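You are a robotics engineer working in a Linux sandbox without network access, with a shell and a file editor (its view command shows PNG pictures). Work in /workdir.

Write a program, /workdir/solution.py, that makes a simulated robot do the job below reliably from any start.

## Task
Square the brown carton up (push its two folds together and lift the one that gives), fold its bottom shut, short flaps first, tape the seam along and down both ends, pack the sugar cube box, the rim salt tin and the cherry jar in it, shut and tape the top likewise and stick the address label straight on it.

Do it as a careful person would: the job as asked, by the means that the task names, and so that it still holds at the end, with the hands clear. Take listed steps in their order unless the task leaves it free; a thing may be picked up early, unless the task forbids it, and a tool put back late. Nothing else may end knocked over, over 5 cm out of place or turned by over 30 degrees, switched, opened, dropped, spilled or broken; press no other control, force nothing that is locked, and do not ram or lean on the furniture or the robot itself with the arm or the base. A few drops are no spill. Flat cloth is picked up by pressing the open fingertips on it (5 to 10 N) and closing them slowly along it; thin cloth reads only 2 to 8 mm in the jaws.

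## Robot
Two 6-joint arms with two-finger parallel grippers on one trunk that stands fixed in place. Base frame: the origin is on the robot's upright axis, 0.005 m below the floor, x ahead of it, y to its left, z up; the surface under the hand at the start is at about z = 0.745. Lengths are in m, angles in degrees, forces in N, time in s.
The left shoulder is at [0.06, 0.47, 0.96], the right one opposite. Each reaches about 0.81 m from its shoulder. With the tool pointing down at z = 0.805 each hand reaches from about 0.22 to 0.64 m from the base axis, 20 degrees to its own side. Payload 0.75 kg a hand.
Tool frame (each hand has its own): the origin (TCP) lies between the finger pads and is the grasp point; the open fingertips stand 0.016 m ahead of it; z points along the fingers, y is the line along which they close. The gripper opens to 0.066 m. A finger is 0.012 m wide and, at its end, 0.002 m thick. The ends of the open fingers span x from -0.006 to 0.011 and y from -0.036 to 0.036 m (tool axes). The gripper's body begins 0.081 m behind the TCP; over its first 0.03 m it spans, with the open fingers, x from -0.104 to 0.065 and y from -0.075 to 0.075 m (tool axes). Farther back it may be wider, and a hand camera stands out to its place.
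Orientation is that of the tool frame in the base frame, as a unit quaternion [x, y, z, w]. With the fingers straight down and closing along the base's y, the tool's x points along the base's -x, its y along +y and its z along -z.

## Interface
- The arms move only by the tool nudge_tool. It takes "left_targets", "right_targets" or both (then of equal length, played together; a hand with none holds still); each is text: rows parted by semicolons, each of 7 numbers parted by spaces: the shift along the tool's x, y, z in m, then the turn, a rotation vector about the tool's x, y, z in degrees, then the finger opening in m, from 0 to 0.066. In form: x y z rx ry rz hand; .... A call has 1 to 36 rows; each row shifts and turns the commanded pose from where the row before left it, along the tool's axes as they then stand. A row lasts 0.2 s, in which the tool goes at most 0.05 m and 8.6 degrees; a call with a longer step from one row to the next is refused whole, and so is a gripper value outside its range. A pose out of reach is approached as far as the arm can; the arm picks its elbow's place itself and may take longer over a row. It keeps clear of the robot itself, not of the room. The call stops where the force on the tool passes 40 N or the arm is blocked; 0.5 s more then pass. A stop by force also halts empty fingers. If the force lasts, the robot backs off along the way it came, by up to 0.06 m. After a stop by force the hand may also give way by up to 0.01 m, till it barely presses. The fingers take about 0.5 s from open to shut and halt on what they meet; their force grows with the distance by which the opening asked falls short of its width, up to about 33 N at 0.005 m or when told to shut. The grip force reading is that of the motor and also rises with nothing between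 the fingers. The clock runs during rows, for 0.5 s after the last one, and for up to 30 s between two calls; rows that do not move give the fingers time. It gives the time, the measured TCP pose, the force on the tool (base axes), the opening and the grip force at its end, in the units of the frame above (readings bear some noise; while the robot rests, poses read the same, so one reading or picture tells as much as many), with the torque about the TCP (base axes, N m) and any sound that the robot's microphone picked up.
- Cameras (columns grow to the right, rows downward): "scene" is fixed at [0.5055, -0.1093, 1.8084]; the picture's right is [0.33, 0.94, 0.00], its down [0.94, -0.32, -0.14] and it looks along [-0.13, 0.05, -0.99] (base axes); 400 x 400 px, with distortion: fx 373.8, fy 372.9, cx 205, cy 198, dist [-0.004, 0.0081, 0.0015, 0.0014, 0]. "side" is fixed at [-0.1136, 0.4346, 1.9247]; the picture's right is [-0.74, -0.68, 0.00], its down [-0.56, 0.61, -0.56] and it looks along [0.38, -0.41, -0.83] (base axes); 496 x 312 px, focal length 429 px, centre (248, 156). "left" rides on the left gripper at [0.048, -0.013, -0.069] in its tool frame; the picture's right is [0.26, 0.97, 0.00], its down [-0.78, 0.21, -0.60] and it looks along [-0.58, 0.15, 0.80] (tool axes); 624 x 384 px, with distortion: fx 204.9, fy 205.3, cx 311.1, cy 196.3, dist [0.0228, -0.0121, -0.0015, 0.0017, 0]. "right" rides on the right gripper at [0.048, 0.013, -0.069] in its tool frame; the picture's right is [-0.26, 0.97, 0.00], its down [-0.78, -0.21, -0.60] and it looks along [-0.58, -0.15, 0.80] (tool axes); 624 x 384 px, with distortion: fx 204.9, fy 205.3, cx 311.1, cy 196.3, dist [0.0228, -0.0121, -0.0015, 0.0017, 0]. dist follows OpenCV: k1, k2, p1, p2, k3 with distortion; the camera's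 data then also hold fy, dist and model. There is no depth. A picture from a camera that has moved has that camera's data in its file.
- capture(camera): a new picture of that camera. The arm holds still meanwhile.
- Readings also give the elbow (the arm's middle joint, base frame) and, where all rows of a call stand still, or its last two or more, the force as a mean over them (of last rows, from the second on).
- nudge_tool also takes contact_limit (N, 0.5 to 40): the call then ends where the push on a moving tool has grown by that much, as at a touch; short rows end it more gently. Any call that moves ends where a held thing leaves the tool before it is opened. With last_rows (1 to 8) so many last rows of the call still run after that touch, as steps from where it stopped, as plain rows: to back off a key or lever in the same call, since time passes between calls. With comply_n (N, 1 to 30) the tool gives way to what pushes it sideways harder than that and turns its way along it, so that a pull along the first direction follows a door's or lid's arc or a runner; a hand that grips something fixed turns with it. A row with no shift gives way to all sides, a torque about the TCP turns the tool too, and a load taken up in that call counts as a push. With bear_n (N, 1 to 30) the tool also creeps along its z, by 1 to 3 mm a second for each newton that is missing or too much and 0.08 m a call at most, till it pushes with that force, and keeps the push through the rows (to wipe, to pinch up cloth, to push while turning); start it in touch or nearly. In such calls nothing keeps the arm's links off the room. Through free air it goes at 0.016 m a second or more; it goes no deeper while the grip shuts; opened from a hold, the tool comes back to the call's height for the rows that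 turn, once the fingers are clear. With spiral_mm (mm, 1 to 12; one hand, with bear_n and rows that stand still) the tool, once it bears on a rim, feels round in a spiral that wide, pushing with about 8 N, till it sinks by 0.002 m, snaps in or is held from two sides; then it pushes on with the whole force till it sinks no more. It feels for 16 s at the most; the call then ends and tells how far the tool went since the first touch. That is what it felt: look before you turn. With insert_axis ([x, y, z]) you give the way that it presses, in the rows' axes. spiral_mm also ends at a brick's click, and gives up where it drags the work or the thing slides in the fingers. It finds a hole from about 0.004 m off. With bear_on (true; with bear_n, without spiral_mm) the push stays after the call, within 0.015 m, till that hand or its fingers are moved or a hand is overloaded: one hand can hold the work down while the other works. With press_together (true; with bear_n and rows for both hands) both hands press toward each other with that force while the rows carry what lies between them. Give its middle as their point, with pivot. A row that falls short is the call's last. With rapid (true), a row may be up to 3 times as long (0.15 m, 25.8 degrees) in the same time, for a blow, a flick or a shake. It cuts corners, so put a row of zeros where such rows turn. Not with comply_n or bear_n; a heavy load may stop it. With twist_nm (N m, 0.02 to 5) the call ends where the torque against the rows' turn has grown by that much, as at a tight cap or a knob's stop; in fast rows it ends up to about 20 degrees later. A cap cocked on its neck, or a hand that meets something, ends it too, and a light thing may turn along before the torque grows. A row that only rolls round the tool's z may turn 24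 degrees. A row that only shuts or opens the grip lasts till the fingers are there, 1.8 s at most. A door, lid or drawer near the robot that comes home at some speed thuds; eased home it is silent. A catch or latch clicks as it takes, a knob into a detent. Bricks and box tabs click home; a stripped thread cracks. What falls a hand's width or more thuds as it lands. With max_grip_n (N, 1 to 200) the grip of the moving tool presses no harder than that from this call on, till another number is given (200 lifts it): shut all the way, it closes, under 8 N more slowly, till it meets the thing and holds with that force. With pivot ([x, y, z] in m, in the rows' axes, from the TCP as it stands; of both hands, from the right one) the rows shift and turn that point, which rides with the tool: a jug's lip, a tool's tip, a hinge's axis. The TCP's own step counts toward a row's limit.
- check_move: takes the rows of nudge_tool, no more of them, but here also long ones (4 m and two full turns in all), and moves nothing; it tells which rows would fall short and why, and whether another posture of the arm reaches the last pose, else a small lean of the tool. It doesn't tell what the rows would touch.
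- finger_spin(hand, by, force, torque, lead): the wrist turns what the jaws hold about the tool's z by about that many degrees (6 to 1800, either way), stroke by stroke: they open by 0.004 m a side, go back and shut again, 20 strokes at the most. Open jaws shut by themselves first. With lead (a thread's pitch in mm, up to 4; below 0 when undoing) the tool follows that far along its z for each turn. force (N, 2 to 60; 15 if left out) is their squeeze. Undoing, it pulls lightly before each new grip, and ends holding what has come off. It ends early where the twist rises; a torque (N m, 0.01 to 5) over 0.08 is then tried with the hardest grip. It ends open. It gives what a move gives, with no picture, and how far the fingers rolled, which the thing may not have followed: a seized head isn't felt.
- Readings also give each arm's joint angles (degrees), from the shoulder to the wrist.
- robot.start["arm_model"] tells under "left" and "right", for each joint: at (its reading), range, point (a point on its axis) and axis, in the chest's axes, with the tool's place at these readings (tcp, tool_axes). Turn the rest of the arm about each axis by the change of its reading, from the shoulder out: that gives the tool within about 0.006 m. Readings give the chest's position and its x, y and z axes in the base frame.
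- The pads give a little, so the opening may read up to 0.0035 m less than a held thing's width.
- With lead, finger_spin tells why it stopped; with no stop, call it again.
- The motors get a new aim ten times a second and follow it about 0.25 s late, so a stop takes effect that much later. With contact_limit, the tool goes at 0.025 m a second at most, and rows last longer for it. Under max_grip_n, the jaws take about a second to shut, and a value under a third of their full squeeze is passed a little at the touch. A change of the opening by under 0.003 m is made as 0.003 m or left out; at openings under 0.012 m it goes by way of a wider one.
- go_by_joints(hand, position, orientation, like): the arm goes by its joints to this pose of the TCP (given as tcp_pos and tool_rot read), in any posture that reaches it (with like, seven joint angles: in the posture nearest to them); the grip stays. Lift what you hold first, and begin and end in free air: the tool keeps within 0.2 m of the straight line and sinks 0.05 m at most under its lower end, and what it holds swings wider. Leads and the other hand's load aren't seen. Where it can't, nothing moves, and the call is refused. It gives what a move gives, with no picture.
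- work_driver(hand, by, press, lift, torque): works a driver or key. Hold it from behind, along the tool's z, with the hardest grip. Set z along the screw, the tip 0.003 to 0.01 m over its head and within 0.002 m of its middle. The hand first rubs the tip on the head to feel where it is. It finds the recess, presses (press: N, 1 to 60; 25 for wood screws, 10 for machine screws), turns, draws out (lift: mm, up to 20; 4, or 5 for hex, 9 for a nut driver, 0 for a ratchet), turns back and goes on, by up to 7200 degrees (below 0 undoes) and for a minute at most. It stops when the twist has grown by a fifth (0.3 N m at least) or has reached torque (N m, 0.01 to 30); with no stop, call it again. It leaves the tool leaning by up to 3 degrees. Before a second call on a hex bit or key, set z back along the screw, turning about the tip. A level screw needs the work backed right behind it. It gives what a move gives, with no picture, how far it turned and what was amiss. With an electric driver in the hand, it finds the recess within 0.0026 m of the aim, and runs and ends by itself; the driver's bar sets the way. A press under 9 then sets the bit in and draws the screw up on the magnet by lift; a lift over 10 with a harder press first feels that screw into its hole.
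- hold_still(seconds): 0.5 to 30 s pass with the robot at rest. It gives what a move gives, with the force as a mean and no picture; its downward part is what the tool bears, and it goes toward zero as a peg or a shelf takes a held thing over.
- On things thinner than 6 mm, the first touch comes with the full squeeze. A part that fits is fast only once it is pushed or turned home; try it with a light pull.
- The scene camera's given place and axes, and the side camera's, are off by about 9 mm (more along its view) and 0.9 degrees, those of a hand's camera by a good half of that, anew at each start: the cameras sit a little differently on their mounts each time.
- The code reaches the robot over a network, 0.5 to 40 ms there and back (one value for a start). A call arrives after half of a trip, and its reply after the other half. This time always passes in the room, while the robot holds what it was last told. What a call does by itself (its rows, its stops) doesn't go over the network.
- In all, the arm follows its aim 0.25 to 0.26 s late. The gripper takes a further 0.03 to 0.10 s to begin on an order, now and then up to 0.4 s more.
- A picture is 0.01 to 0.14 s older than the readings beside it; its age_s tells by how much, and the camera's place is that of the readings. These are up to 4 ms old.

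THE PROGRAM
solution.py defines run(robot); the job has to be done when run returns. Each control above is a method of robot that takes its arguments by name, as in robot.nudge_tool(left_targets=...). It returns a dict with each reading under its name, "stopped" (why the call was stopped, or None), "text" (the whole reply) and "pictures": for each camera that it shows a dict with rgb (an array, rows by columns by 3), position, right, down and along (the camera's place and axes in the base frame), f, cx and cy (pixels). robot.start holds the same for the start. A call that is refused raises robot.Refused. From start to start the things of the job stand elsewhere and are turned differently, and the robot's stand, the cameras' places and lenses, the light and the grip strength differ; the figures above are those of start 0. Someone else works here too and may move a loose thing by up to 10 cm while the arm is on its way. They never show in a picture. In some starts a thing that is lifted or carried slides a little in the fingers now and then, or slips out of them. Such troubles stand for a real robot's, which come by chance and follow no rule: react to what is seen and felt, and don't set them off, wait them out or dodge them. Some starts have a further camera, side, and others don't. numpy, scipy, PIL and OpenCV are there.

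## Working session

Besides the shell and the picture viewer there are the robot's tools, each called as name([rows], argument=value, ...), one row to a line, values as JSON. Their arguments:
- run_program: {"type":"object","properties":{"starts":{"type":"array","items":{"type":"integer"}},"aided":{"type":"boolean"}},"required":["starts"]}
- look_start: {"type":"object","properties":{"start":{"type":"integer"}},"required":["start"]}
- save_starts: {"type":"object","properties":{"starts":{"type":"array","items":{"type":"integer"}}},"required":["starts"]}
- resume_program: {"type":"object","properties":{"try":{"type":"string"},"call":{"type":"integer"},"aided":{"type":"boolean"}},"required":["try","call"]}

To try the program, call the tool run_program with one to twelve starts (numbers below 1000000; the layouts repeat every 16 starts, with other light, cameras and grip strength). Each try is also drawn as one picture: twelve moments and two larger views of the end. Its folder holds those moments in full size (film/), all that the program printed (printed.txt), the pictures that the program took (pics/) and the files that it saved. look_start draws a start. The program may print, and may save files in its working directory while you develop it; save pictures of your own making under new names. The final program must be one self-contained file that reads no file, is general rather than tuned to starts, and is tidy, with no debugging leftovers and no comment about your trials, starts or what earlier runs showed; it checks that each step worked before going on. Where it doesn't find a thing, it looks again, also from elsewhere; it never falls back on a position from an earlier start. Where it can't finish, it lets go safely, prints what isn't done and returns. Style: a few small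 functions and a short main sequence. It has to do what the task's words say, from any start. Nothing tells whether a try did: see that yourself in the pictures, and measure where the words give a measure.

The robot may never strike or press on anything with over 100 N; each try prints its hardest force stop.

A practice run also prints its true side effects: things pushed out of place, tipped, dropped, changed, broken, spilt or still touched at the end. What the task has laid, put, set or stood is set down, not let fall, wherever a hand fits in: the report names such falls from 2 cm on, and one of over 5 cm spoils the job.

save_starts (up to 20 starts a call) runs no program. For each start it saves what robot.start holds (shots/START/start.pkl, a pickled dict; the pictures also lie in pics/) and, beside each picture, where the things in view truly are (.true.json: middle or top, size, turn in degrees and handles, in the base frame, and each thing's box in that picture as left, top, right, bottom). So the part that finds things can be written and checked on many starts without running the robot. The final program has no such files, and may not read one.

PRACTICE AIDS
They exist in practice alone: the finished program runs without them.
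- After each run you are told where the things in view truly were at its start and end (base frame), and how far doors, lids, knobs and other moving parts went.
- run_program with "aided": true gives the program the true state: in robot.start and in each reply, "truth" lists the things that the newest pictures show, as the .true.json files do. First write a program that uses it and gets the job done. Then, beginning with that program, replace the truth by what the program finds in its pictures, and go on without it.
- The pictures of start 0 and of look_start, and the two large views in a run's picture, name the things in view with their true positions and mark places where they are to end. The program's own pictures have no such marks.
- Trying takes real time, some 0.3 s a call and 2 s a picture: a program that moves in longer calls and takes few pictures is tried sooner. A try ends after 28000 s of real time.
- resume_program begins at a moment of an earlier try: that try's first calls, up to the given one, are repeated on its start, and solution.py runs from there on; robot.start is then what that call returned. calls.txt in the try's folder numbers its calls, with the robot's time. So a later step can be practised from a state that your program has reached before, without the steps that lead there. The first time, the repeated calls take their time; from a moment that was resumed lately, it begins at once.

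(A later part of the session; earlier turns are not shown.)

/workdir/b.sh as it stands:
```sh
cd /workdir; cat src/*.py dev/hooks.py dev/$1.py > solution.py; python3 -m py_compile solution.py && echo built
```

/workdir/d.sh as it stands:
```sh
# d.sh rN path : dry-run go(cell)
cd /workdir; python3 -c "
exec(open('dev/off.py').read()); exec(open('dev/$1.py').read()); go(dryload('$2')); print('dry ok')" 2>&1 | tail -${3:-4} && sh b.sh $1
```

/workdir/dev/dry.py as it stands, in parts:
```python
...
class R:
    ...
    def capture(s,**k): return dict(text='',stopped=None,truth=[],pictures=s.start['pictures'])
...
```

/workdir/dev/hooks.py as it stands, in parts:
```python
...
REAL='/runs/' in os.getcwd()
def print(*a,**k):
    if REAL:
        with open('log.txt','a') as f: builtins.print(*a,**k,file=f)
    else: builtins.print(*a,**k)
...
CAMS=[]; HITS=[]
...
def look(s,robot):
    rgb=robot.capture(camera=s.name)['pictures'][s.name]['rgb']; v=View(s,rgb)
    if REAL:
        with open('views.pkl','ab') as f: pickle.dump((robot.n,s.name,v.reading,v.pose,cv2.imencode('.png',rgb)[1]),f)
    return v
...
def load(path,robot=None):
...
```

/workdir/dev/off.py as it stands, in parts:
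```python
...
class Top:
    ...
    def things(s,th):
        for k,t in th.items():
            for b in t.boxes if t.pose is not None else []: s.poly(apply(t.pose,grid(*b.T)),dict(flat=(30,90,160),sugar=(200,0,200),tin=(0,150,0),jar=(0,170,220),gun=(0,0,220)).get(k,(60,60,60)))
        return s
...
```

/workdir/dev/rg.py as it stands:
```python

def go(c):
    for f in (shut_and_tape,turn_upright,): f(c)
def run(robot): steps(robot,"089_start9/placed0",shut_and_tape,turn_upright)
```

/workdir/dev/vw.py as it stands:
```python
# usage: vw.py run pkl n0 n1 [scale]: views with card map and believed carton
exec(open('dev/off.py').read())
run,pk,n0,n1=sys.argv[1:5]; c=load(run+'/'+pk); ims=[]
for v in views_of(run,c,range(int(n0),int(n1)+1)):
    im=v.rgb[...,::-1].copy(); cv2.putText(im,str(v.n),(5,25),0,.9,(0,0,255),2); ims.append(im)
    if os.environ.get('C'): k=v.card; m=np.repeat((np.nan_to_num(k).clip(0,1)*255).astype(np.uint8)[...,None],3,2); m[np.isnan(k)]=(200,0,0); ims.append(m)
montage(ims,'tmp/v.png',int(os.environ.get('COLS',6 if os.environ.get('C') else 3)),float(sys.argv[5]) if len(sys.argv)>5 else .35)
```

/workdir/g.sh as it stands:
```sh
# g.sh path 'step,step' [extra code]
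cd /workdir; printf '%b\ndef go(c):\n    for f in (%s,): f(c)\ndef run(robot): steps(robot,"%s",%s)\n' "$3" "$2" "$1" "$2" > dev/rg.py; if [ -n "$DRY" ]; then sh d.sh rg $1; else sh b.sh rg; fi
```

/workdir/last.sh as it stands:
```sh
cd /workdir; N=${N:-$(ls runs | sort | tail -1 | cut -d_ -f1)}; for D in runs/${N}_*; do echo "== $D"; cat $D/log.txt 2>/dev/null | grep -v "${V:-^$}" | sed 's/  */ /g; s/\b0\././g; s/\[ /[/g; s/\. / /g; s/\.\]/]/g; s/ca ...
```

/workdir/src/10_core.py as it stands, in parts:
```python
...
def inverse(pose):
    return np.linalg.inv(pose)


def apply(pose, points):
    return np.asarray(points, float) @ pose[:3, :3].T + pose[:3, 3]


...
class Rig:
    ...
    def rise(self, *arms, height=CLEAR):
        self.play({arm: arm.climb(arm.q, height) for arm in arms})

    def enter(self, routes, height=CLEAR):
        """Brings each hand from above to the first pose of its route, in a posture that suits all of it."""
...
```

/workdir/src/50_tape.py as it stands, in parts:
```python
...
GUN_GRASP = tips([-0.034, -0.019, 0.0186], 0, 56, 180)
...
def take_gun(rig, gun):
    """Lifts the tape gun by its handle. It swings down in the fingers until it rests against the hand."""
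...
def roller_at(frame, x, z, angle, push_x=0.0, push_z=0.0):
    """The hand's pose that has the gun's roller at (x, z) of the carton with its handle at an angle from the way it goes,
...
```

View /workdir/tmp/v.png

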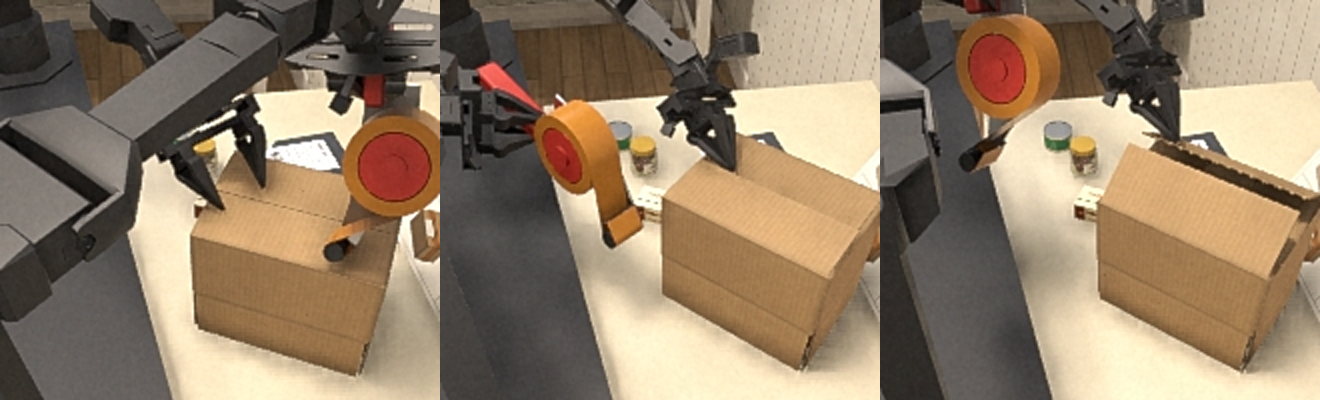

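```bash
cd /workdir && cut -c1-250 old/dev/gunlib.py; grep -l "snap\|0.165\|-.165" old/dev/e*.py; for r in 047 048 049; do echo $r; grep -h "gun mid" runs/${r}_start4/log.txt | head -4; done; python3 -c "
import json,glob
for f in glob.glob('shots/9/*/*side*.true.json')+glob.glob('shots/9/*side*.true.json'):
    for t in json.load(open(f)):
        if 'gun' in t['name']: print(t)
"
```

```text
NOSE=shift(.140,-.051,.029)   # roller centre in G
def gunpose(p,lead,phi):
    # roller centre at p, handle (-x) at phi from the lead direction, z = up x lead
    d=heading(lead); h=d*np.cos(np.radians(phi))+Z*np.sin(np.radians(phi)); gz=np.cross(Z,d)
    T=shift(*p); T[:3,:3]=np.column_stack([-h,np.cross(gz,-h),gz]); return T
def gun_in_hand(rig,hold,cam='side'):
    rig.robot.capture(camera=cam); t=rig.robot.T['red tape gun']; N=rig.right.pose@inverse(hold)
    a=apply(inverse(N),t['centre']); b=apply(inverse(N),t['handles'][0]); d=a-b
    print('   gun mid err',((a-[-.14,.051,0])*1e3).round(0),'in-plane %.1f out %.1f'%(np.degrees(np.arctan2(d[1],d[0])-np.arctan2(.0185,.0934)),np.degrees(np.arctan2(d[2],d[0]))),'' if t['n']==rig.robot.n else 'OLD',rig.reply['right_ft_torque'])
def tape_state(rig,hold,tag='',cams=('side',)):
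    R=rig.right; t=rig.robot.H; rig.robot.H=[]; F=R.force; dq=np.degrees(R.reading-R.goal).round(1)
    k=carton_true(rig,cams,True); N=inverse(k)@R.pose@inverse(hold)
    G=rig.robot.T.get('red tape gun'); txt=''
    if G and G['n']>rig.robot.n-len(cams):
        m,h=apply(inverse(k),G['centre']),apply(inverse(k),G['handles'][0]); d=m-h; phi=np.degrees(np.arctan2(-d[2],d[0]))+11.2; P=apply(gunpose(m,180,phi),[.14,-.051,0]); sl=d[1]/.0934
        txt='TRUE x %.3f y %.3f z %.3f phi %.0f lean %.1f'%(P[0],m[1]+sl*.14,P[2],phi,np.degrees(sl))
    print('#%d'%rig.robot.n,tag,N[:3,3],txt,'w %.1f'%(R.width*1e3),'K',k[:2,3],'%.0f'%yaw_of(k),*t); return k

class Taper:
    def __init__(s,rig,K,hold): s.rig,s.K,s.hold=rig,K,hold; s.lean=0; s.y=0
    def g(s,x,z,phi,fx=0,fz=0):
        N=gunpose([x,s.y,z],180,phi); F=np.array([fx,0,fz]); T=N@s.hold; P=apply(T,[0,0,.012]); ax=T[:3,0]
        return s.K@shift(*(F*.002))@turn(ax,20*np.cross(N[:3,3]-P,F)@ax,P)@turn(T[:3,1],s.lean,P)@T
    def go(s,*p,step=.005):
        s.rig.move({s.rig.right:[s.g(*a) for a in p]},step=step,degrees=step*500); return tape_state(s.rig,s.hold,p[-1])
    def bear(s,f):
        L=s.rig.left
        for k in (.5,1): L.push=-Z*f*k; s.rig.move({L:[L.aim]})
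W,H=.1365,.0705

def true_hold(rig,hold):
    if 'DRY' in globals(): return inverse(NOSE)@turn(Y,-20,[-.033,0,.022])@NOSE@hold
    rig.robot.capture(camera='side'); t=rig.robot.T['red tape gun']; G=rig.right.pose@inverse(NOSE@hold)
    a=apply(inverse(G),t['centre']); d=a-apply(inverse(G),t['handles'][0]); print('   in hand',a,np.degrees(np.arctan2(d[2],d[0])))
    return inverse(shift(a[0],0,a[2])@turn(Y,-np.degrees(np.arctan2(d[2],d[0])))@shift(z=-.029)@NOSE)@NOSE@hold

def shut(rig,K):
    L,R=rig.left,rig.right
    def where(*arms):
        show(rig,*arms); return carton_true(rig)
    p=lambda a,x=-.085:K@shift(x,.087,.056)@turn(X,a)@tips([0,0,.058],0,12)
    L.grip=R.grip=0.0
    sl=lambda a,**k:K@tips(flap_point(X,a,.062,0,**k),0,np.interp(a,[0,90],[35,55]))
    sr=lambda a,**k:K@tips(flap_point(-X,a,np.interp(a,[0,60],[.07,.062]),0,**k),0,90)
    A=[*range(0,111,10),110,110,100,85,70,55]
    rt={L:[sl(0,gap=.03)]+[sl(a,gap=.003) for a in A],R:[sr(0,gap=.035)]+[sr(a,gap=np.interp(a,[0,90],[.01,.003])) for a in A]}
    rig.enter(rt,K[2,3]+.19); rig.move({a:r[:14] for a,r in rt.items()},step=.012); where(L,R); rig.move({a:r[14:] for a,r in rt.items()},step=.012)
    rig.move({L:[shift(z=.01)@L.aim@shift(z=-.06)],R:[shift(z=.04)@R.aim]}); K=where(); L.grip=.05
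    rig.enter({L:[p(0,-.17),p(0),p(70)]},K[2,3]+.1)
    w=lambda z:K@shift(.016,-.062,.0515-.012+z)@turn(X,-8)@tips([0,0,0],0,70,90)
    R.grip=.066
    rig.enter({R:[w(.11),w(0)]},K[2,3]+.19); rig.move({R:[w(-.008)]},step=.01); where(R)
    rig.move({L:[p(0)]},step=.012); rig.jaws({L:0})
    rig.move({L:[p(a) for a in range(0,51,10)]},step=.008,degrees=4); where(L)
    rig.move({R:[w(.12)]},step=.012); where(R); rig.move({L:[p(60),p(70)]},step=.008,degrees=4); R.grip=.03
    r=lambda a,**k:K@tips(flap_point(Y,a,np.interp(a,[40,70],[.07,.06]),np.interp(a,[70,80],[-.06,.05]),**k),90,np.interp(a,[0,60,80,90],[45,60,60,80]))
    rig.enter({R:[r(0,gap=.04),r(90)]},K[2,3]+.19)
    rig.move({R:[r(a,gap=.002) for a in range(0,91,10)]},step=.01); where(R)
    rig.jaws({L:.02}); rig.move({L:[L.aim@shift(z=-.07)]}); K=where(L); L.grip=.066
    l=lambda a,**k:K@tips(flap_point(-Y,a,.064,-.05,**k),-28,40)@shift(0,-.034,0)
    rig.enter({L:[l(25,gap=.03),l(90)]},K[2,3]+.19)
    rig.move({L:[l(a,gap=.003) for a in range(30,91,10)]},step=.01); L.push=-8*Z; rig.move({L:[L.aim]})
    rig.rise(R); return where(L)
def tape(rig,K,G):
    L,R=rig.left,rig.right
    T=G@tips([-.032,-.019,.020],0,56,180); R.grip=.04; hold=inverse(G@NOSE)@T
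    rig.enter({R:[shift(z=.08)@T,T]}); rig.move({R:[T]}); rig.jaws({R:0}); R.load=(.42,apply(inverse(hold),[-.13,.05,0]))
    rig.move({R:[shift(z=.09)@T]},step=.008); hold=true_hold(rig,hold)
    rig.move({R:[shift(z=.30)@T]}); t=Taper(rig,K,hold); go,g=t.go,t.g; up=R.q
    q=R.entry([g(.17,.10,100),g(.14,.01,130),g(.137,.07,90),g(0,.07,80),g(-.137,.07,50),g(-.137,0,15)])
    rig.swing({R:q},4); go((.16,.005,118),step=.015)
    go((W,.005,118)); t.bear(18)
    go((W,.005,118,-4.5)); go((W,.048,118,-4.5)); go((W,H,110,-3)); go((.095,H,84,0,-7)); go((.06,H,80,0,-7))
    L.push=0*Z; side=K@tips([-.03,.066,.058],-35,32,-30); L.grip=0
    rig.move({L:[shift(z=.025)@L.aim,shift(z=.02)@side,side]},step=.01); t.bear(22); show(rig,L)
    go((-.02,H,80,0,-7)); go((-.122,H,80,0,-7)); go((-.122,H,78),(-.13,H,45),(-.14,.064,25),(-.14,.056,22))
    go((-W,.056,22,4.5)); go((-W,.03,22,4.5)); go((-W,0.01,22,4.5)); go((-W-.005,.01,40)); go((-W-.012,-.005,65)); go((-W-.03,-.02,75)); go((-W-.09,0,75)); go((-W-.08,.1,75))
    L.push=0*Z; rig.move({L:[shift(z=.05)@side]})
    rig.move({R:[g(0,.15,80)]}); rig.swing({R:up},4); rig.move({R:[shift(z=.07)@T]}); rig.move({R:[T]},step=.006); R.load=(0,0*Z); rig.jaws({R:.045}); rig.move({R:[shift(z=.1)@T]}); gun_true(rig,'side')
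    rig.rise(L,R); return carton_true(rig)

def upright(K): return K if K[2,2]>0 else K@turn(X,180)
def palm(K,side,roll,lean,z,depth=.005):
    T=K@tips([side*(.124-depth),0,z],90+90*side,0,roll)
    return T@turn(Y,-lean*T[2,0],[.0025,0,.016])
def flip(rig,K,table):
    L,R=rig.left,rig.right; L.grip=R.grip=.06; x,y,z=K[:3,3]; yaw=-58; K=place(x,y,z,yaw); d=-.025; D=.005
    def at(a,lift=.02):
        r=np.radians(a); low=.089*abs(np.sin(r))+(.142 if a<90 else .06)*abs(np.cos(r))
        return place(x,y,table+max(low+lift,np.interp(a,[0,60,120,180],[0,.17,.14,0])),yaw)@turn(X,a)
    Ks=[K]+[at(a) for a in range(0,181,6)]+[at(180,-.001)]
    h={L:lambda k,dd:palm(k,-1,195,10,d,dd),R:lambda k,dd:palm(k,1,180,10,d,dd)}
    rig.enter({a:[f(K,-.02)]+[f(k,D) for k in Ks] for a,f in h.items()})
    for ks in (Ks[:1],Ks[1:3],Ks[3:17],Ks[17:-1],Ks[-1:]):
        rig.move({a:[f(k,D) for k in ks] for a,f in h.items()},step=.008 if len(ks)<3 else .03); show(rig,L,R); carton_true(rig)
    rig.move({a:[f(Ks[-1],-.02)] for a,f in h.items()},step=.005); rig.rise(L,R); return upright(carton_true(rig))
old/dev/e25.py
old/dev/e4.py
old/dev/e8.py
047
   gun mid err [-2.  3.  7.] in-plane 5.7 out 5.9  [0.14, -0.58, 0.22]
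048
049Traceback (most recent call last):
  File "<string>", line 5, in <module>
    if 'gun' in t['name']: print(t)
                ~^^^^^^^^
TypeError: string indices must be integers, not 'str'
```

```bash
cd /workdir && cat >> dev/hooks.py <<'E'
def gun_true(cell,tag=''):
    if not(REAL and isinstance(cell,Cell)): return
    r=cell.robot
    for cam in ['side']*('side' in CAMS)+['scene','right']:
        r.capture(camera=cam); t=r.T.get('red tape gun')
        if t and t['n']==r.n: break
    else: return print('gun unseen')
    I=GUN_GRASP@inverse(cell.right.pose); a=apply(I,t['centre']); d=a-apply(I,t['handles'][0])
    print('#%d gun'%r.n,tag,(a*1e3).round(),'in %.1f out %.1f w %.1f'%(np.degrees(np.arctan2(d[1],np.hypot(d[0],d[2])))-11.2,np.degrees(np.arctan2(d[2],d[0])),cell.right.width*1e3))
E
cat > tmp/x.txt <<'E'
def t(cell):
    gun=cell.things['gun']; r=cell.right
    take_gun(cell,gun); gun_true(cell); cell.look(r); cell.rise(r); gun_true(cell); cell.look(r)
    cell.enter({r:[roller_at(cell.carton.frame,*s) for s in ((.16,.12,100),(.155,.012,118),(0,.07,80),(-.14,.04,22))]}); gun_true(cell); cell.look(r)
E
DRY=1 sh g.sh 091_start9/shut0 't' "$(cat tmp/x.txt)"
```

```text
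dry ok
built
```

resume_program(try="091_start9", call=263, aided=true)

```text
start 9: the program ran to its end; ended at 465 s after 23 calls; force stops 0; side effects: gift carton back bottom is still touched; gift carton front bottom is still touched; gift gun is still touched; picture: runs/092_start9/film.png
truly, at the start (base frame, m): brown carton middle [0.25, -0.17, 0.741], turned -92.0 degrees; sugar cube box middle [0.351, 0.035, 0.756], turned -36.0 degrees; brown carton inside top [0.201, -0.169, 0.828], turned -92.0 degrees; rim salt tin middle [0.323, 0.247, 0.756], turned 69.0 degrees; cherry jar middle [0.349, 0.159, 0.769], turned 45.0 degrees; address label middle [0.489, 0.055, 0.814], turned -91.0 degrees; label feeder middle [0.515, 0.055, 0.777], turned -91.0 degrees; brown carton left top flap middle [0.346, -0.138, 0.748], turned to 0.0 degrees (shut 90.0, open 0.0); brown carton left wall middle [0.251, -0.135, 0.748], turned to 2.0 degrees (shut 90.0, open 0.0); brown carton front top flap middle [0.349, -0.173, 0.741], turned to 0.0 degrees (shut 90.0, open 0.0); brown carton left bottom flap middle [0.156, -0.133, 0.748], turned to 0.0 degrees (shut 90.0, open 0.0); brown carton back top flap middle [0.344, -0.343, 0.751], turned to 0.0 degrees (shut 90.0, open 0.0); brown carton back wall middle [0.245, -0.34, 0.751], turned to 178.0 degrees (shut 90.0, open 0.0); brown carton front bottom flap middle [0.151, -0.168, 0.741], turned to 0.0 degrees (shut 90.0, open 0.0); brown carton back bottom flap middle [0.147, -0.337, 0.751], turned to 0.0 degrees (shut 90.0, open 0.0)
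truly, at the end (base frame, m): brown carton middle [0.34, -0.257, 0.881], turned -37.0 degrees; sugar cube box middle [0.351, 0.035, 0.756], turned -36.0 degrees; rim salt tin middle [0.323, 0.247, 0.756], turned 69.0 degrees; cherry jar middle [0.349, 0.159, 0.769], turned 45.0 degrees; address label middle [0.489, 0.055, 0.814], turned -91.0 degrees; brown carton left bottom flap middle [0.327, -0.138, 0.932], turned to 89.9 degrees (shut 90.0, open 0.0); red tape gun middle [0.573, -0.332, 1.141], turned -150.0 degrees; brown carton left wall middle [0.292, -0.113, 0.881], turned to 91.7 degrees (shut 90.0, open 0.0); brown carton back bottom flap middle [0.414, -0.149, 0.936], turned to 90.1 degrees (shut 90.0, open 0.0); brown carton front bottom flap middle [0.366, -0.222, 0.936], turned to 90.1 degrees (shut 90.0, open 0.0); brown carton back wall middle [0.44, -0.114, 0.881], turned to 88.3 degrees (shut 90.0, open 0.0); brown carton right bottom flap middle [0.452, -0.234, 0.932], turned to 89.9 degrees (shut 90.0, open 0.0); brown carton left top flap middle [0.292, -0.113, 0.786], turned to 0.0 degrees (shut 90.0, open 0.0); brown carton front top flap middle [0.341, -0.256, 0.782], turned to 1.9 degrees (shut 90.0, open 0.0); brown carton back top flap middle [0.439, -0.115, 0.782], turned to 0.5 degrees (shut 90.0, open 0.0); brown carton right wall middle [0.488, -0.258, 0.881], turned to 91.7 degrees (shut 90.0, open 0.0)
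truly, parts that move: brown carton left top flap turns from 90 (shut) to 0 (open) degrees: 0 at the start, 0 to 0 on the way, 0 at the end; brown carton left wall turns from 90 (shut) to 0 (open) degrees: 2 at the start, 2 to 92.1 on the way, 91.7 at the end; brown carton front top flap turns from 90 (shut) to 0 (open) degrees: 0 at the start, 0 to 2 on the way, 1.9 at the end; brown carton left bottom flap turns from 90 (shut) to 0 (open) degrees: 0 at the start, 0 to 96.3 on the way, 89.9 at the end; brown carton back top flap turns from 90 (shut) to 0 (open) degrees: 0 at the start, 0 to 0.9 on the way, 0.5 at the end; brown carton back wall turns from 90 (shut) to 0 (open) degrees: 178 at the start, 87.9 to 178 on the way, 88.3 at the end; brown carton front bottom flap turns from 90 (shut) to 0 (open) degrees: 0 at the start, -1.5 to 90.1 on the way, 90.1 at the end; brown carton back bottom flap turns from 90 (shut) to 0 (open) degrees: 0 at the start, -1.5 to 90.1 on the way, 90.1 at the end
```

```bash
cd /workdir && sh last.sh; COLS=2 python3 dev/vw.py $(ls runs | sort | tail -1) ../091_start9/shut0 272 300 .8
```

```text
== runs/092_start9
 spot gun .95 (.421 -.632 -12) [2 -] -1
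#273 gun [-5 -2 34] in -.1 out .4 w 21.8
#277 gun [-6 -3 35] in -.5 out .0 w 21.8
#284 gun [-6 -4 35] in -.0 out -.3 w 21.8
SAVED t286 @ 286 t 465 real 144
```

View /workdir/tmp/v.png

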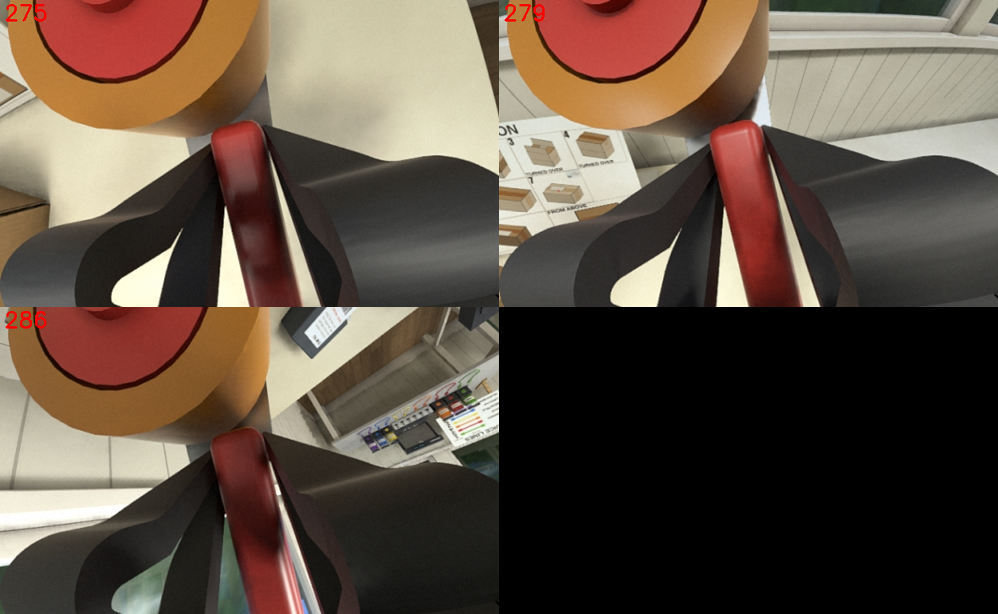

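```bash
cd /workdir && wc -l src/*.py dev/hooks.py dev/off.py && cat src/10_core.py
```

```text
  377 src/10_core.py
  162 src/20_view.py
   91 src/22_things.py
   60 src/25_eyes.py
  131 src/28_cell.py
   91 src/30_plan.py
  190 src/40_carton.py
  120 src/45_flaps.py
  110 src/50_tape.py
   82 src/60_pack.py
   41 src/70_label.py
   19 src/90_main.py
  148 dev/hooks.py
   82 dev/off.py
 1704 total
"""Erects a flat carton, tapes its bottom, packs three goods, tapes its top and labels it."""
import copy
import itertools
from functools import cached_property

import cv2
import numpy as np
from numpy.lib.stride_tricks import sliding_window_view
from scipy.optimize import least_squares
from scipy.spatial.transform import Rotation

X, Y, Z = np.eye(3)
OPEN = 0.066
CLEAR = 1.16


class Failed(Exception):
    """A step did not work."""


def require(condition, complaint):
    if not condition:
        raise Failed(complaint)


# ---------------------------------------------------------------- geometry

def unit(v):
    return np.asarray(v, float) / np.linalg.norm(v)


def shift(x=0.0, y=0.0, z=0.0):
    pose = np.eye(4)
    pose[:3, 3] = x, y, z
    return pose


def turn(axis, degrees, about=(0.0, 0.0, 0.0)):
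    pose = np.eye(4)
    pose[:3, :3] = cv2.Rodrigues(unit(axis) * np.radians(degrees))[0]
    pose[:3, 3] = about - pose[:3, :3] @ about
    return pose


def twist(six):
    """The pose given by a shift and a rotation vector."""
    pose = shift(*six[:3])
    pose[:3, :3] = cv2.Rodrigues(np.array(six[3:], float))[0]
    return pose


def place(x, y, z, yaw):
    return shift(x, y, z) @ turn(Z, yaw)


def inverse(pose):
    return np.linalg.inv(pose)


def apply(pose, points):
    return np.asarray(points, float) @ pose[:3, :3].T + pose[:3, 3]


def rotvec(pose):
    return Rotation.from_matrix(pose[:3, :3]).as_rotvec()


def yaw_of(pose):
    return np.degrees(np.arctan2(pose[1, 0], pose[0, 0]))


def wrap(degrees, period=360.0):
    return (degrees + period / 2) % period - period / 2


def heading(yaw, dip=0.0):
    """Unit vector with this bearing that points so many degrees below level."""
    yaw, dip = np.radians([yaw, dip])
    return np.array([np.cos(yaw) * np.cos(dip), np.sin(yaw) * np.cos(dip), -np.sin(dip)])


def tool(point, yaw, dip, roll=0.0):
    """Tool pose whose fingers point along heading(yaw, dip); at roll 0 they close level."""
    return shift(*point) @ turn(Z, yaw) @ turn(Y, 90 + dip) @ turn(Z, roll)


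def tips(point, yaw, dip, roll=0.0):
    """As tool, but the point is where the fingertips end."""
    return tool(point, yaw, dip, roll) @ shift(z=-0.016)


def between(a, b, share):
    pose = a @ twist(np.r_[0, 0, 0, rotvec(inverse(a) @ b) * share])
    pose[:3, 3] = a[:3, 3] + share * (b[:3, 3] - a[:3, 3])
    return pose


def apart(a, b):
    """Distance and angle between two poses."""
    step = inverse(a) @ b
    return np.linalg.norm(step[:3, 3]), np.degrees(np.linalg.norm(rotvec(step)))


def divide(starts, routes, step, degrees):
    """Cuts routes of equal length into the same number of short straight steps."""
    fine = [[] for _ in routes]
    for goals in zip(*routes):
        count = 1 + int(max(max(np.divide(apart(a, b), (step, degrees))) for a, b in zip(starts, goals)))
        for poses, a, b in zip(fine, starts, goals):
            poses += [between(a, b, (i + 1) / count) for i in range(count)]
        starts = goals
    return fine


def grid(*axes):
    return np.stack(np.meshgrid(*axes, indexing="ij"), -1).reshape(-1, len(axes))


def around(pose, xs, ys, yaws=(0,)):
    """Poses shifted and turned from a pose in all these ways, the nearest first."""
    changes = sorted(grid(xs, ys, yaws), key=lambda change: np.linalg.norm(change * (1, 1, 0.003)))
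    return [shift(x, y) @ turn(Z, yaw, pose[:3, 3]) @ pose for x, y, yaw in changes]


def span(reach, pitch):
    return np.arange(-reach, reach + pitch / 2, pitch)


# ---------------------------------------------------------------- arms

UPPER_ARM, FOREARM, HAND = np.array([0.05955, 0.0, 0.3]), 0.3, 0.1997
JOINT_LOW = np.radians([-170, -98, 12, -171, -101, -171])
JOINT_HIGH = np.radians([170, 69.5, 170, 171, 122, 171])
FRICTION = np.radians([0.17, 1.12, 0.55, 0.2, 0.25, 0.2])
SAG = np.radians([0, 0.2, 0.125, 0.8, 0.45, 0])
STIFFNESS = np.array([160.0, 230.0, 400.0, 72.0, 110.0, 20.0])
FINGER_BALLS = np.array([(side * x, radius, z, radius) for side in (-1, 1) for x, z, radius in
                         ((0.005, 0.014, 0.002), (0.007, -0.004, 0.005), (0.01, -0.024, 0.009), (0.017, -0.054, 0.014))])
HAND_BALLS = [(x, y, -0.09, 0.015) for x in (-0.01, 0.01) for y in (-0.06, -0.03, 0.03, 0.06)] + [
    (0.054, -0.013, -0.084, 0.015), (0.054, 0.013, -0.084, 0.015), (-0.085, 0, -0.117, 0.03),
    (-0.005, 0, -0.125, 0.033), (-0.005, 0, -0.165, 0.033), (0, 0, -0.2, 0.035)]
NO_LOAD = 0.0, np.zeros((1, 4))


def spin(axis, angle):
    c, s = np.cos(angle), np.sin(angle)
    return np.array([[[1, 0, 0], [0, c, -s], [0, s, c]],
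                     [[c, 0, s], [0, 1, 0], [-s, 0, c]],
                     [[c, -s, 0], [s, c, 0], [0, 0, 1]]][axis])


class Arm:
    """Kinematics and servo model of one arm. Joint angles are true ones: reading plus offset.

    Its load is a mass and balls (x, y, z, radius) in the tool's frame, the first at the centre of gravity."""

    def __init__(self, side, start):
        self.side = side
        self.signs = np.array([-1, 1, 1, -1, 1, -1]) if side == "left" else np.ones(6)
        self.shoulder = np.add(start["chest position"], start["arm_model"][side]["point"][1])
        self.offset = np.zeros(6)
        self.load = NO_LOAD
        self.grip = OPEN
        self.read(start)
        self.restart()

    def read(self, reply):
        self.reading = np.radians(np.delete(reply[self.side + "_joint angles"], 2)) * self.signs
        self.width = reply[self.side + "_grip_width"]
        self.force = np.array(reply[self.side + "_wrist_force"])

    def restart(self):
        self.sent, self.goal = self.fk(self.reading), self.reading.copy()
        self.drift, self.push = np.zeros(6), np.zeros(3)

    @property
    def q(self):
        return self.goal + self.offset

    @property
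    def aim(self):
        return self.fk(self.q)

    @property
    def pose(self):
        return self.fk(self.reading + self.offset)

    def chain(self, q):
        """Tool pose, a point on each joint's axis, and the axes."""
        waist = spin(2, q[0])
        elbow = self.shoulder + waist @ spin(1, q[1]) @ UPPER_ARM
        fore = waist @ spin(1, q[1] + q[2] - np.pi / 2)
        wrist = elbow + FOREARM * fore[:, 0]
        hand = fore @ spin(0, q[3]) @ spin(1, q[4])
        pose = shift(*(wrist + HAND * hand[:, 0]))
        pose[:3, :3] = hand @ spin(0, q[5]) @ spin(1, np.pi / 2)
        points = np.array([self.shoulder, self.shoulder, elbow, wrist, wrist, wrist])
        return pose, points, np.array([Z, waist[:, 1], waist[:, 1], fore[:, 0], hand[:, 1], hand[:, 0]])

    def fk(self, q):
        return self.chain(q)[0]

    def balls(self, q):
        """Balls that fill the forearm, the hand and its load."""
        pose, points, _ = self.chain(q)
        finger = FINGER_BALLS + (0, self.grip / 2, 0, 0)
        balls = np.vstack([finger, finger * (1, -1, 1, 1), HAND_BALLS, self.load[1]])
        forearm = np.linspace(points[3], points[2], 8)[1:5]
        return np.r_[np.c_[apply(pose, balls[:, :3]), balls[:, 3]], np.c_[forearm, [0.028] * 4]]

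    def leeway(self, path):
        """About how far the hand could stray from a path before a joint reached its end."""
        q = np.array(path) - self.offset
        return min(0.2 * np.min([q - JOINT_LOW, JOINT_HIGH - q]), 1 - np.cos((q[:, 2].min() - JOINT_LOW[2]) / 2))

    def postures(self, pose):
        """The joint angles that give a pose, with the wrist bent either way."""
        wrist = pose[:3, 3] - HAND * pose[:3, 2] - self.shoulder
        out, span, upper = np.hypot(*wrist[:2]), np.linalg.norm(wrist), np.linalg.norm(UPPER_ARM)
        if not 0.1 < span < upper + FOREARM:
            return []
        lean = np.arctan2(out, wrist[2]) - np.arccos((upper ** 2 + span ** 2 - FOREARM ** 2) / (2 * upper * span))
        a, b = np.arctan2(wrist[1], wrist[0]), lean - np.arctan2(UPPER_ARM[0], UPPER_ARM[2])
        c = np.arctan2(out - upper * np.sin(lean), wrist[2] - upper * np.cos(lean)) - b
        m = (spin(2, a) @ spin(1, b + c - np.pi / 2)).T @ pose[:3, :3] @ spin(1, -np.pi / 2)
        both = np.array([[a, b, c, np.arctan2(s * m[1, 0], -s * m[2, 0]), s * np.arccos(np.clip(m[0, 0], -1, 1)),
                          np.arctan2(s * m[0, 1], s * m[0, 2])] for s in (1, -1)])
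        return [q for q in both if np.all((q - self.offset > JOINT_LOW) & (q - self.offset < JOINT_HIGH))]

    def ik(self, pose, near=None):
        """The posture for a pose that continues from `near`; None if there is none."""
        near = self.q if near is None else near
        return next((q for q in self.postures(pose) if abs(q[3] - near[3]) < np.pi / 2 and abs(q[5] - near[5]) < 2), None)

    def follows(self, q, route):
        """Whether the arm can go along the whole route from posture q."""
        for pose in divide([self.fk(q)], [route], 0.05, 12)[0]:
            q = self.ik(pose, q)
            if q is None:
                return False
        return True

    def entry(self, route):
        """The nearest posture from which the whole route can be followed."""
        for q in sorted(self.postures(route[0]), key=lambda q: np.abs(q - self.q).sum()):
            if self.follows(q, route):
                return q
        raise Failed("the %s arm does not reach" % self.side)

    def climb(self, q, height):
        """Postures that take the hand from q straight up to a height, with the wrist held stiff."""
        path = [q]
        for _ in range(25):
            pose, points, axes = self.chain(path[-1])
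            rise = min(height - min(pose[2, 3], points[3, 2]), 0.035)
            if rise < 0.005:
                break
            rates = np.cross(axes[:3], pose[:3, 3] - points[:3])
            change = np.linalg.solve(rates @ rates.T + 0.001 * np.eye(3), rates @ Z * rise)
            path.append(np.clip(path[-1] + np.r_[change, 0, 0, 0], JOINT_LOW + self.offset, JOINT_HIGH + self.offset))
        return path

    def order(self, q):
        """The pose to command so that the joints come to rest at q despite friction and weight."""
        pose, points, axes = self.chain(q)
        elbow, wrist = points[2], points[3]
        links = [(0.79, 0.25 * self.shoulder + 0.75 * elbow, 2), (0.73, 0.38 * elbow + 0.62 * wrist, 3),
                 (0.67, apply(pose, [-0.01, 0, -0.114]), 6)]

        def torque(mass, centre, joints=6):
            return 9.81 * mass * np.sum(np.cross(points - centre, Z) * axes, 1) * (np.arange(6) < joints)

        self.drift = np.clip(self.drift + (q - self.q) / np.radians(0.1), -1, 1)
        self.goal = q - self.offset
        strain = torque(self.load[0], apply(pose, self.load[1][0, :3])) - np.cross(axes, pose[:3, 3] - points) @ self.push
        sag = SAG * sum(torque(*link) for link in links) + strain / STIFFNESS
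        return self.fk(np.minimum(self.goal + self.drift * FRICTION - sag, JOINT_HIGH + 0.007))

    def rows(self, order, count):
        """Rows of nudge_tool that take the commanded pose to `order`."""
        start, rows = self.sent, []
        for i in range(count):
            step = inverse(self.sent) @ between(start, order, (i + 1) / count)
            rows.append(" ".join("%.6f" % v for v in (*step[:3, 3], *np.degrees(rotvec(step)), self.grip)))
            self.sent = self.sent @ step
        return rows


class Rig:
    """Both arms, moved in true base coordinates."""

    def __init__(self, robot):
        self.robot = robot
        self.arms = self.left, self.right = Arm("left", robot.start), Arm("right", robot.start)

    def note(self, reply):
        for arm in self.arms:
            arm.read(reply)
        return reply

    def wait(self):
        self.note(self.robot.hold_still(seconds=0.5))

    def play(self, paths, **options):
        """Runs joint paths together."""
        rows = {arm: [] for arm in paths}
        for i in range(max(map(len, paths.values()))):
            orders = {arm: arm.order(path[min(i, len(path) - 1)]) for arm, path in paths.items()}
            count = 1 + int(max(max(np.divide(apart(arm.sent, orders[arm]), (0.049, 8.5))) for arm in paths))
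            for arm in paths:
                rows[arm] += arm.rows(orders[arm], count)
        for i in range(0, max(map(len, rows.values())), 36):
            targets = {arm.side + "_targets": ";".join(rows[arm][i:i + 36]) for arm in paths}
            reply = self.note(self.robot.nudge_tool(**targets, **options))
            if reply["stopped"] or "out of reach" in reply["text"]:
                for arm in paths:
                    self.resync(arm)
                raise Failed("a move was cut short")

    def jump(self, arm, q):
        """Lets the robot find its own way to a posture. False if it finds none."""
        before = arm.goal, arm.drift
        pose = arm.order(q)
        try:
            self.note(self.robot.go_by_joints(hand=arm.side, position=pose[:3, 3].tolist(),
                                              orientation=Rotation.from_matrix(pose[:3, :3]).as_quat().tolist(),
                                              like=np.insert(np.degrees(arm.goal) * arm.signs, 2, 0).tolist()))
        except self.robot.Refused:
            arm.goal, arm.drift = before
            return False
        arm.sent = pose
        return True

    def resync(self, arm):
        """Makes the commanded pose known, where the arm now stands."""
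        arm.restart()
        self.jump(arm, arm.q)

    def trace(self, routes, step, degrees):
        """Joint paths that take each tool along straight lines through its list of poses."""
        paths = {arm: [arm.q] for arm in routes}
        for arm, poses in zip(routes, divide([arm.aim for arm in routes], list(routes.values()), step, degrees)):
            for pose in poses:
                paths[arm].append(arm.ik(pose, paths[arm][-1]))
                if paths[arm][-1] is None:
                    raise Failed("the %s arm does not reach" % arm.side)
        return {arm: path[1:] + path[-1:] for arm, path in paths.items()}

    def move(self, routes, step=0.01, degrees=5.0):
        self.play(self.trace(routes, step, degrees))

    def swing(self, goals, degrees=6.0):
        """Takes each arm to its joint angles by turning all joints evenly."""
        count = 1 + int(max(np.abs(q - arm.q).max() for arm, q in goals.items()) / np.radians(degrees))
        self.play({arm: [*np.linspace(arm.q, q, count + 1)[1:], q] for arm, q in goals.items()})

    def rise(self, *arms, height=CLEAR):
        self.play({arm: arm.climb(arm.q, height) for arm in arms})

    def enter(self, routes, height=CLEAR):
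        """Brings each hand from above to the first pose of its route, in a posture that suits all of it."""
        goals = {arm: arm.entry(route) for arm, route in routes.items()}
        self.rise(*routes, height=height)
        descents = {arm: arm.climb(q, height)[::-1] for arm, q in goals.items()}
        for arm, path in descents.items():
            if path[0][4] * arm.q[4] > 0.05 or not self.jump(arm, path[0]):
                self.swing({arm: path[0]})
        self.play(descents)

    def jaws(self, arm, width, force=200):
        arm.grip = width
        self.play({arm: [arm.q] * 3}, max_grip_n=force)

    def bear(self, arm, newtons):
        """Has a hand press down where it stands, until told otherwise."""
        for arm.push in np.linspace(arm.push, -newtons * Z, 3)[1:]:
            self.move({arm: [arm.aim]})
```

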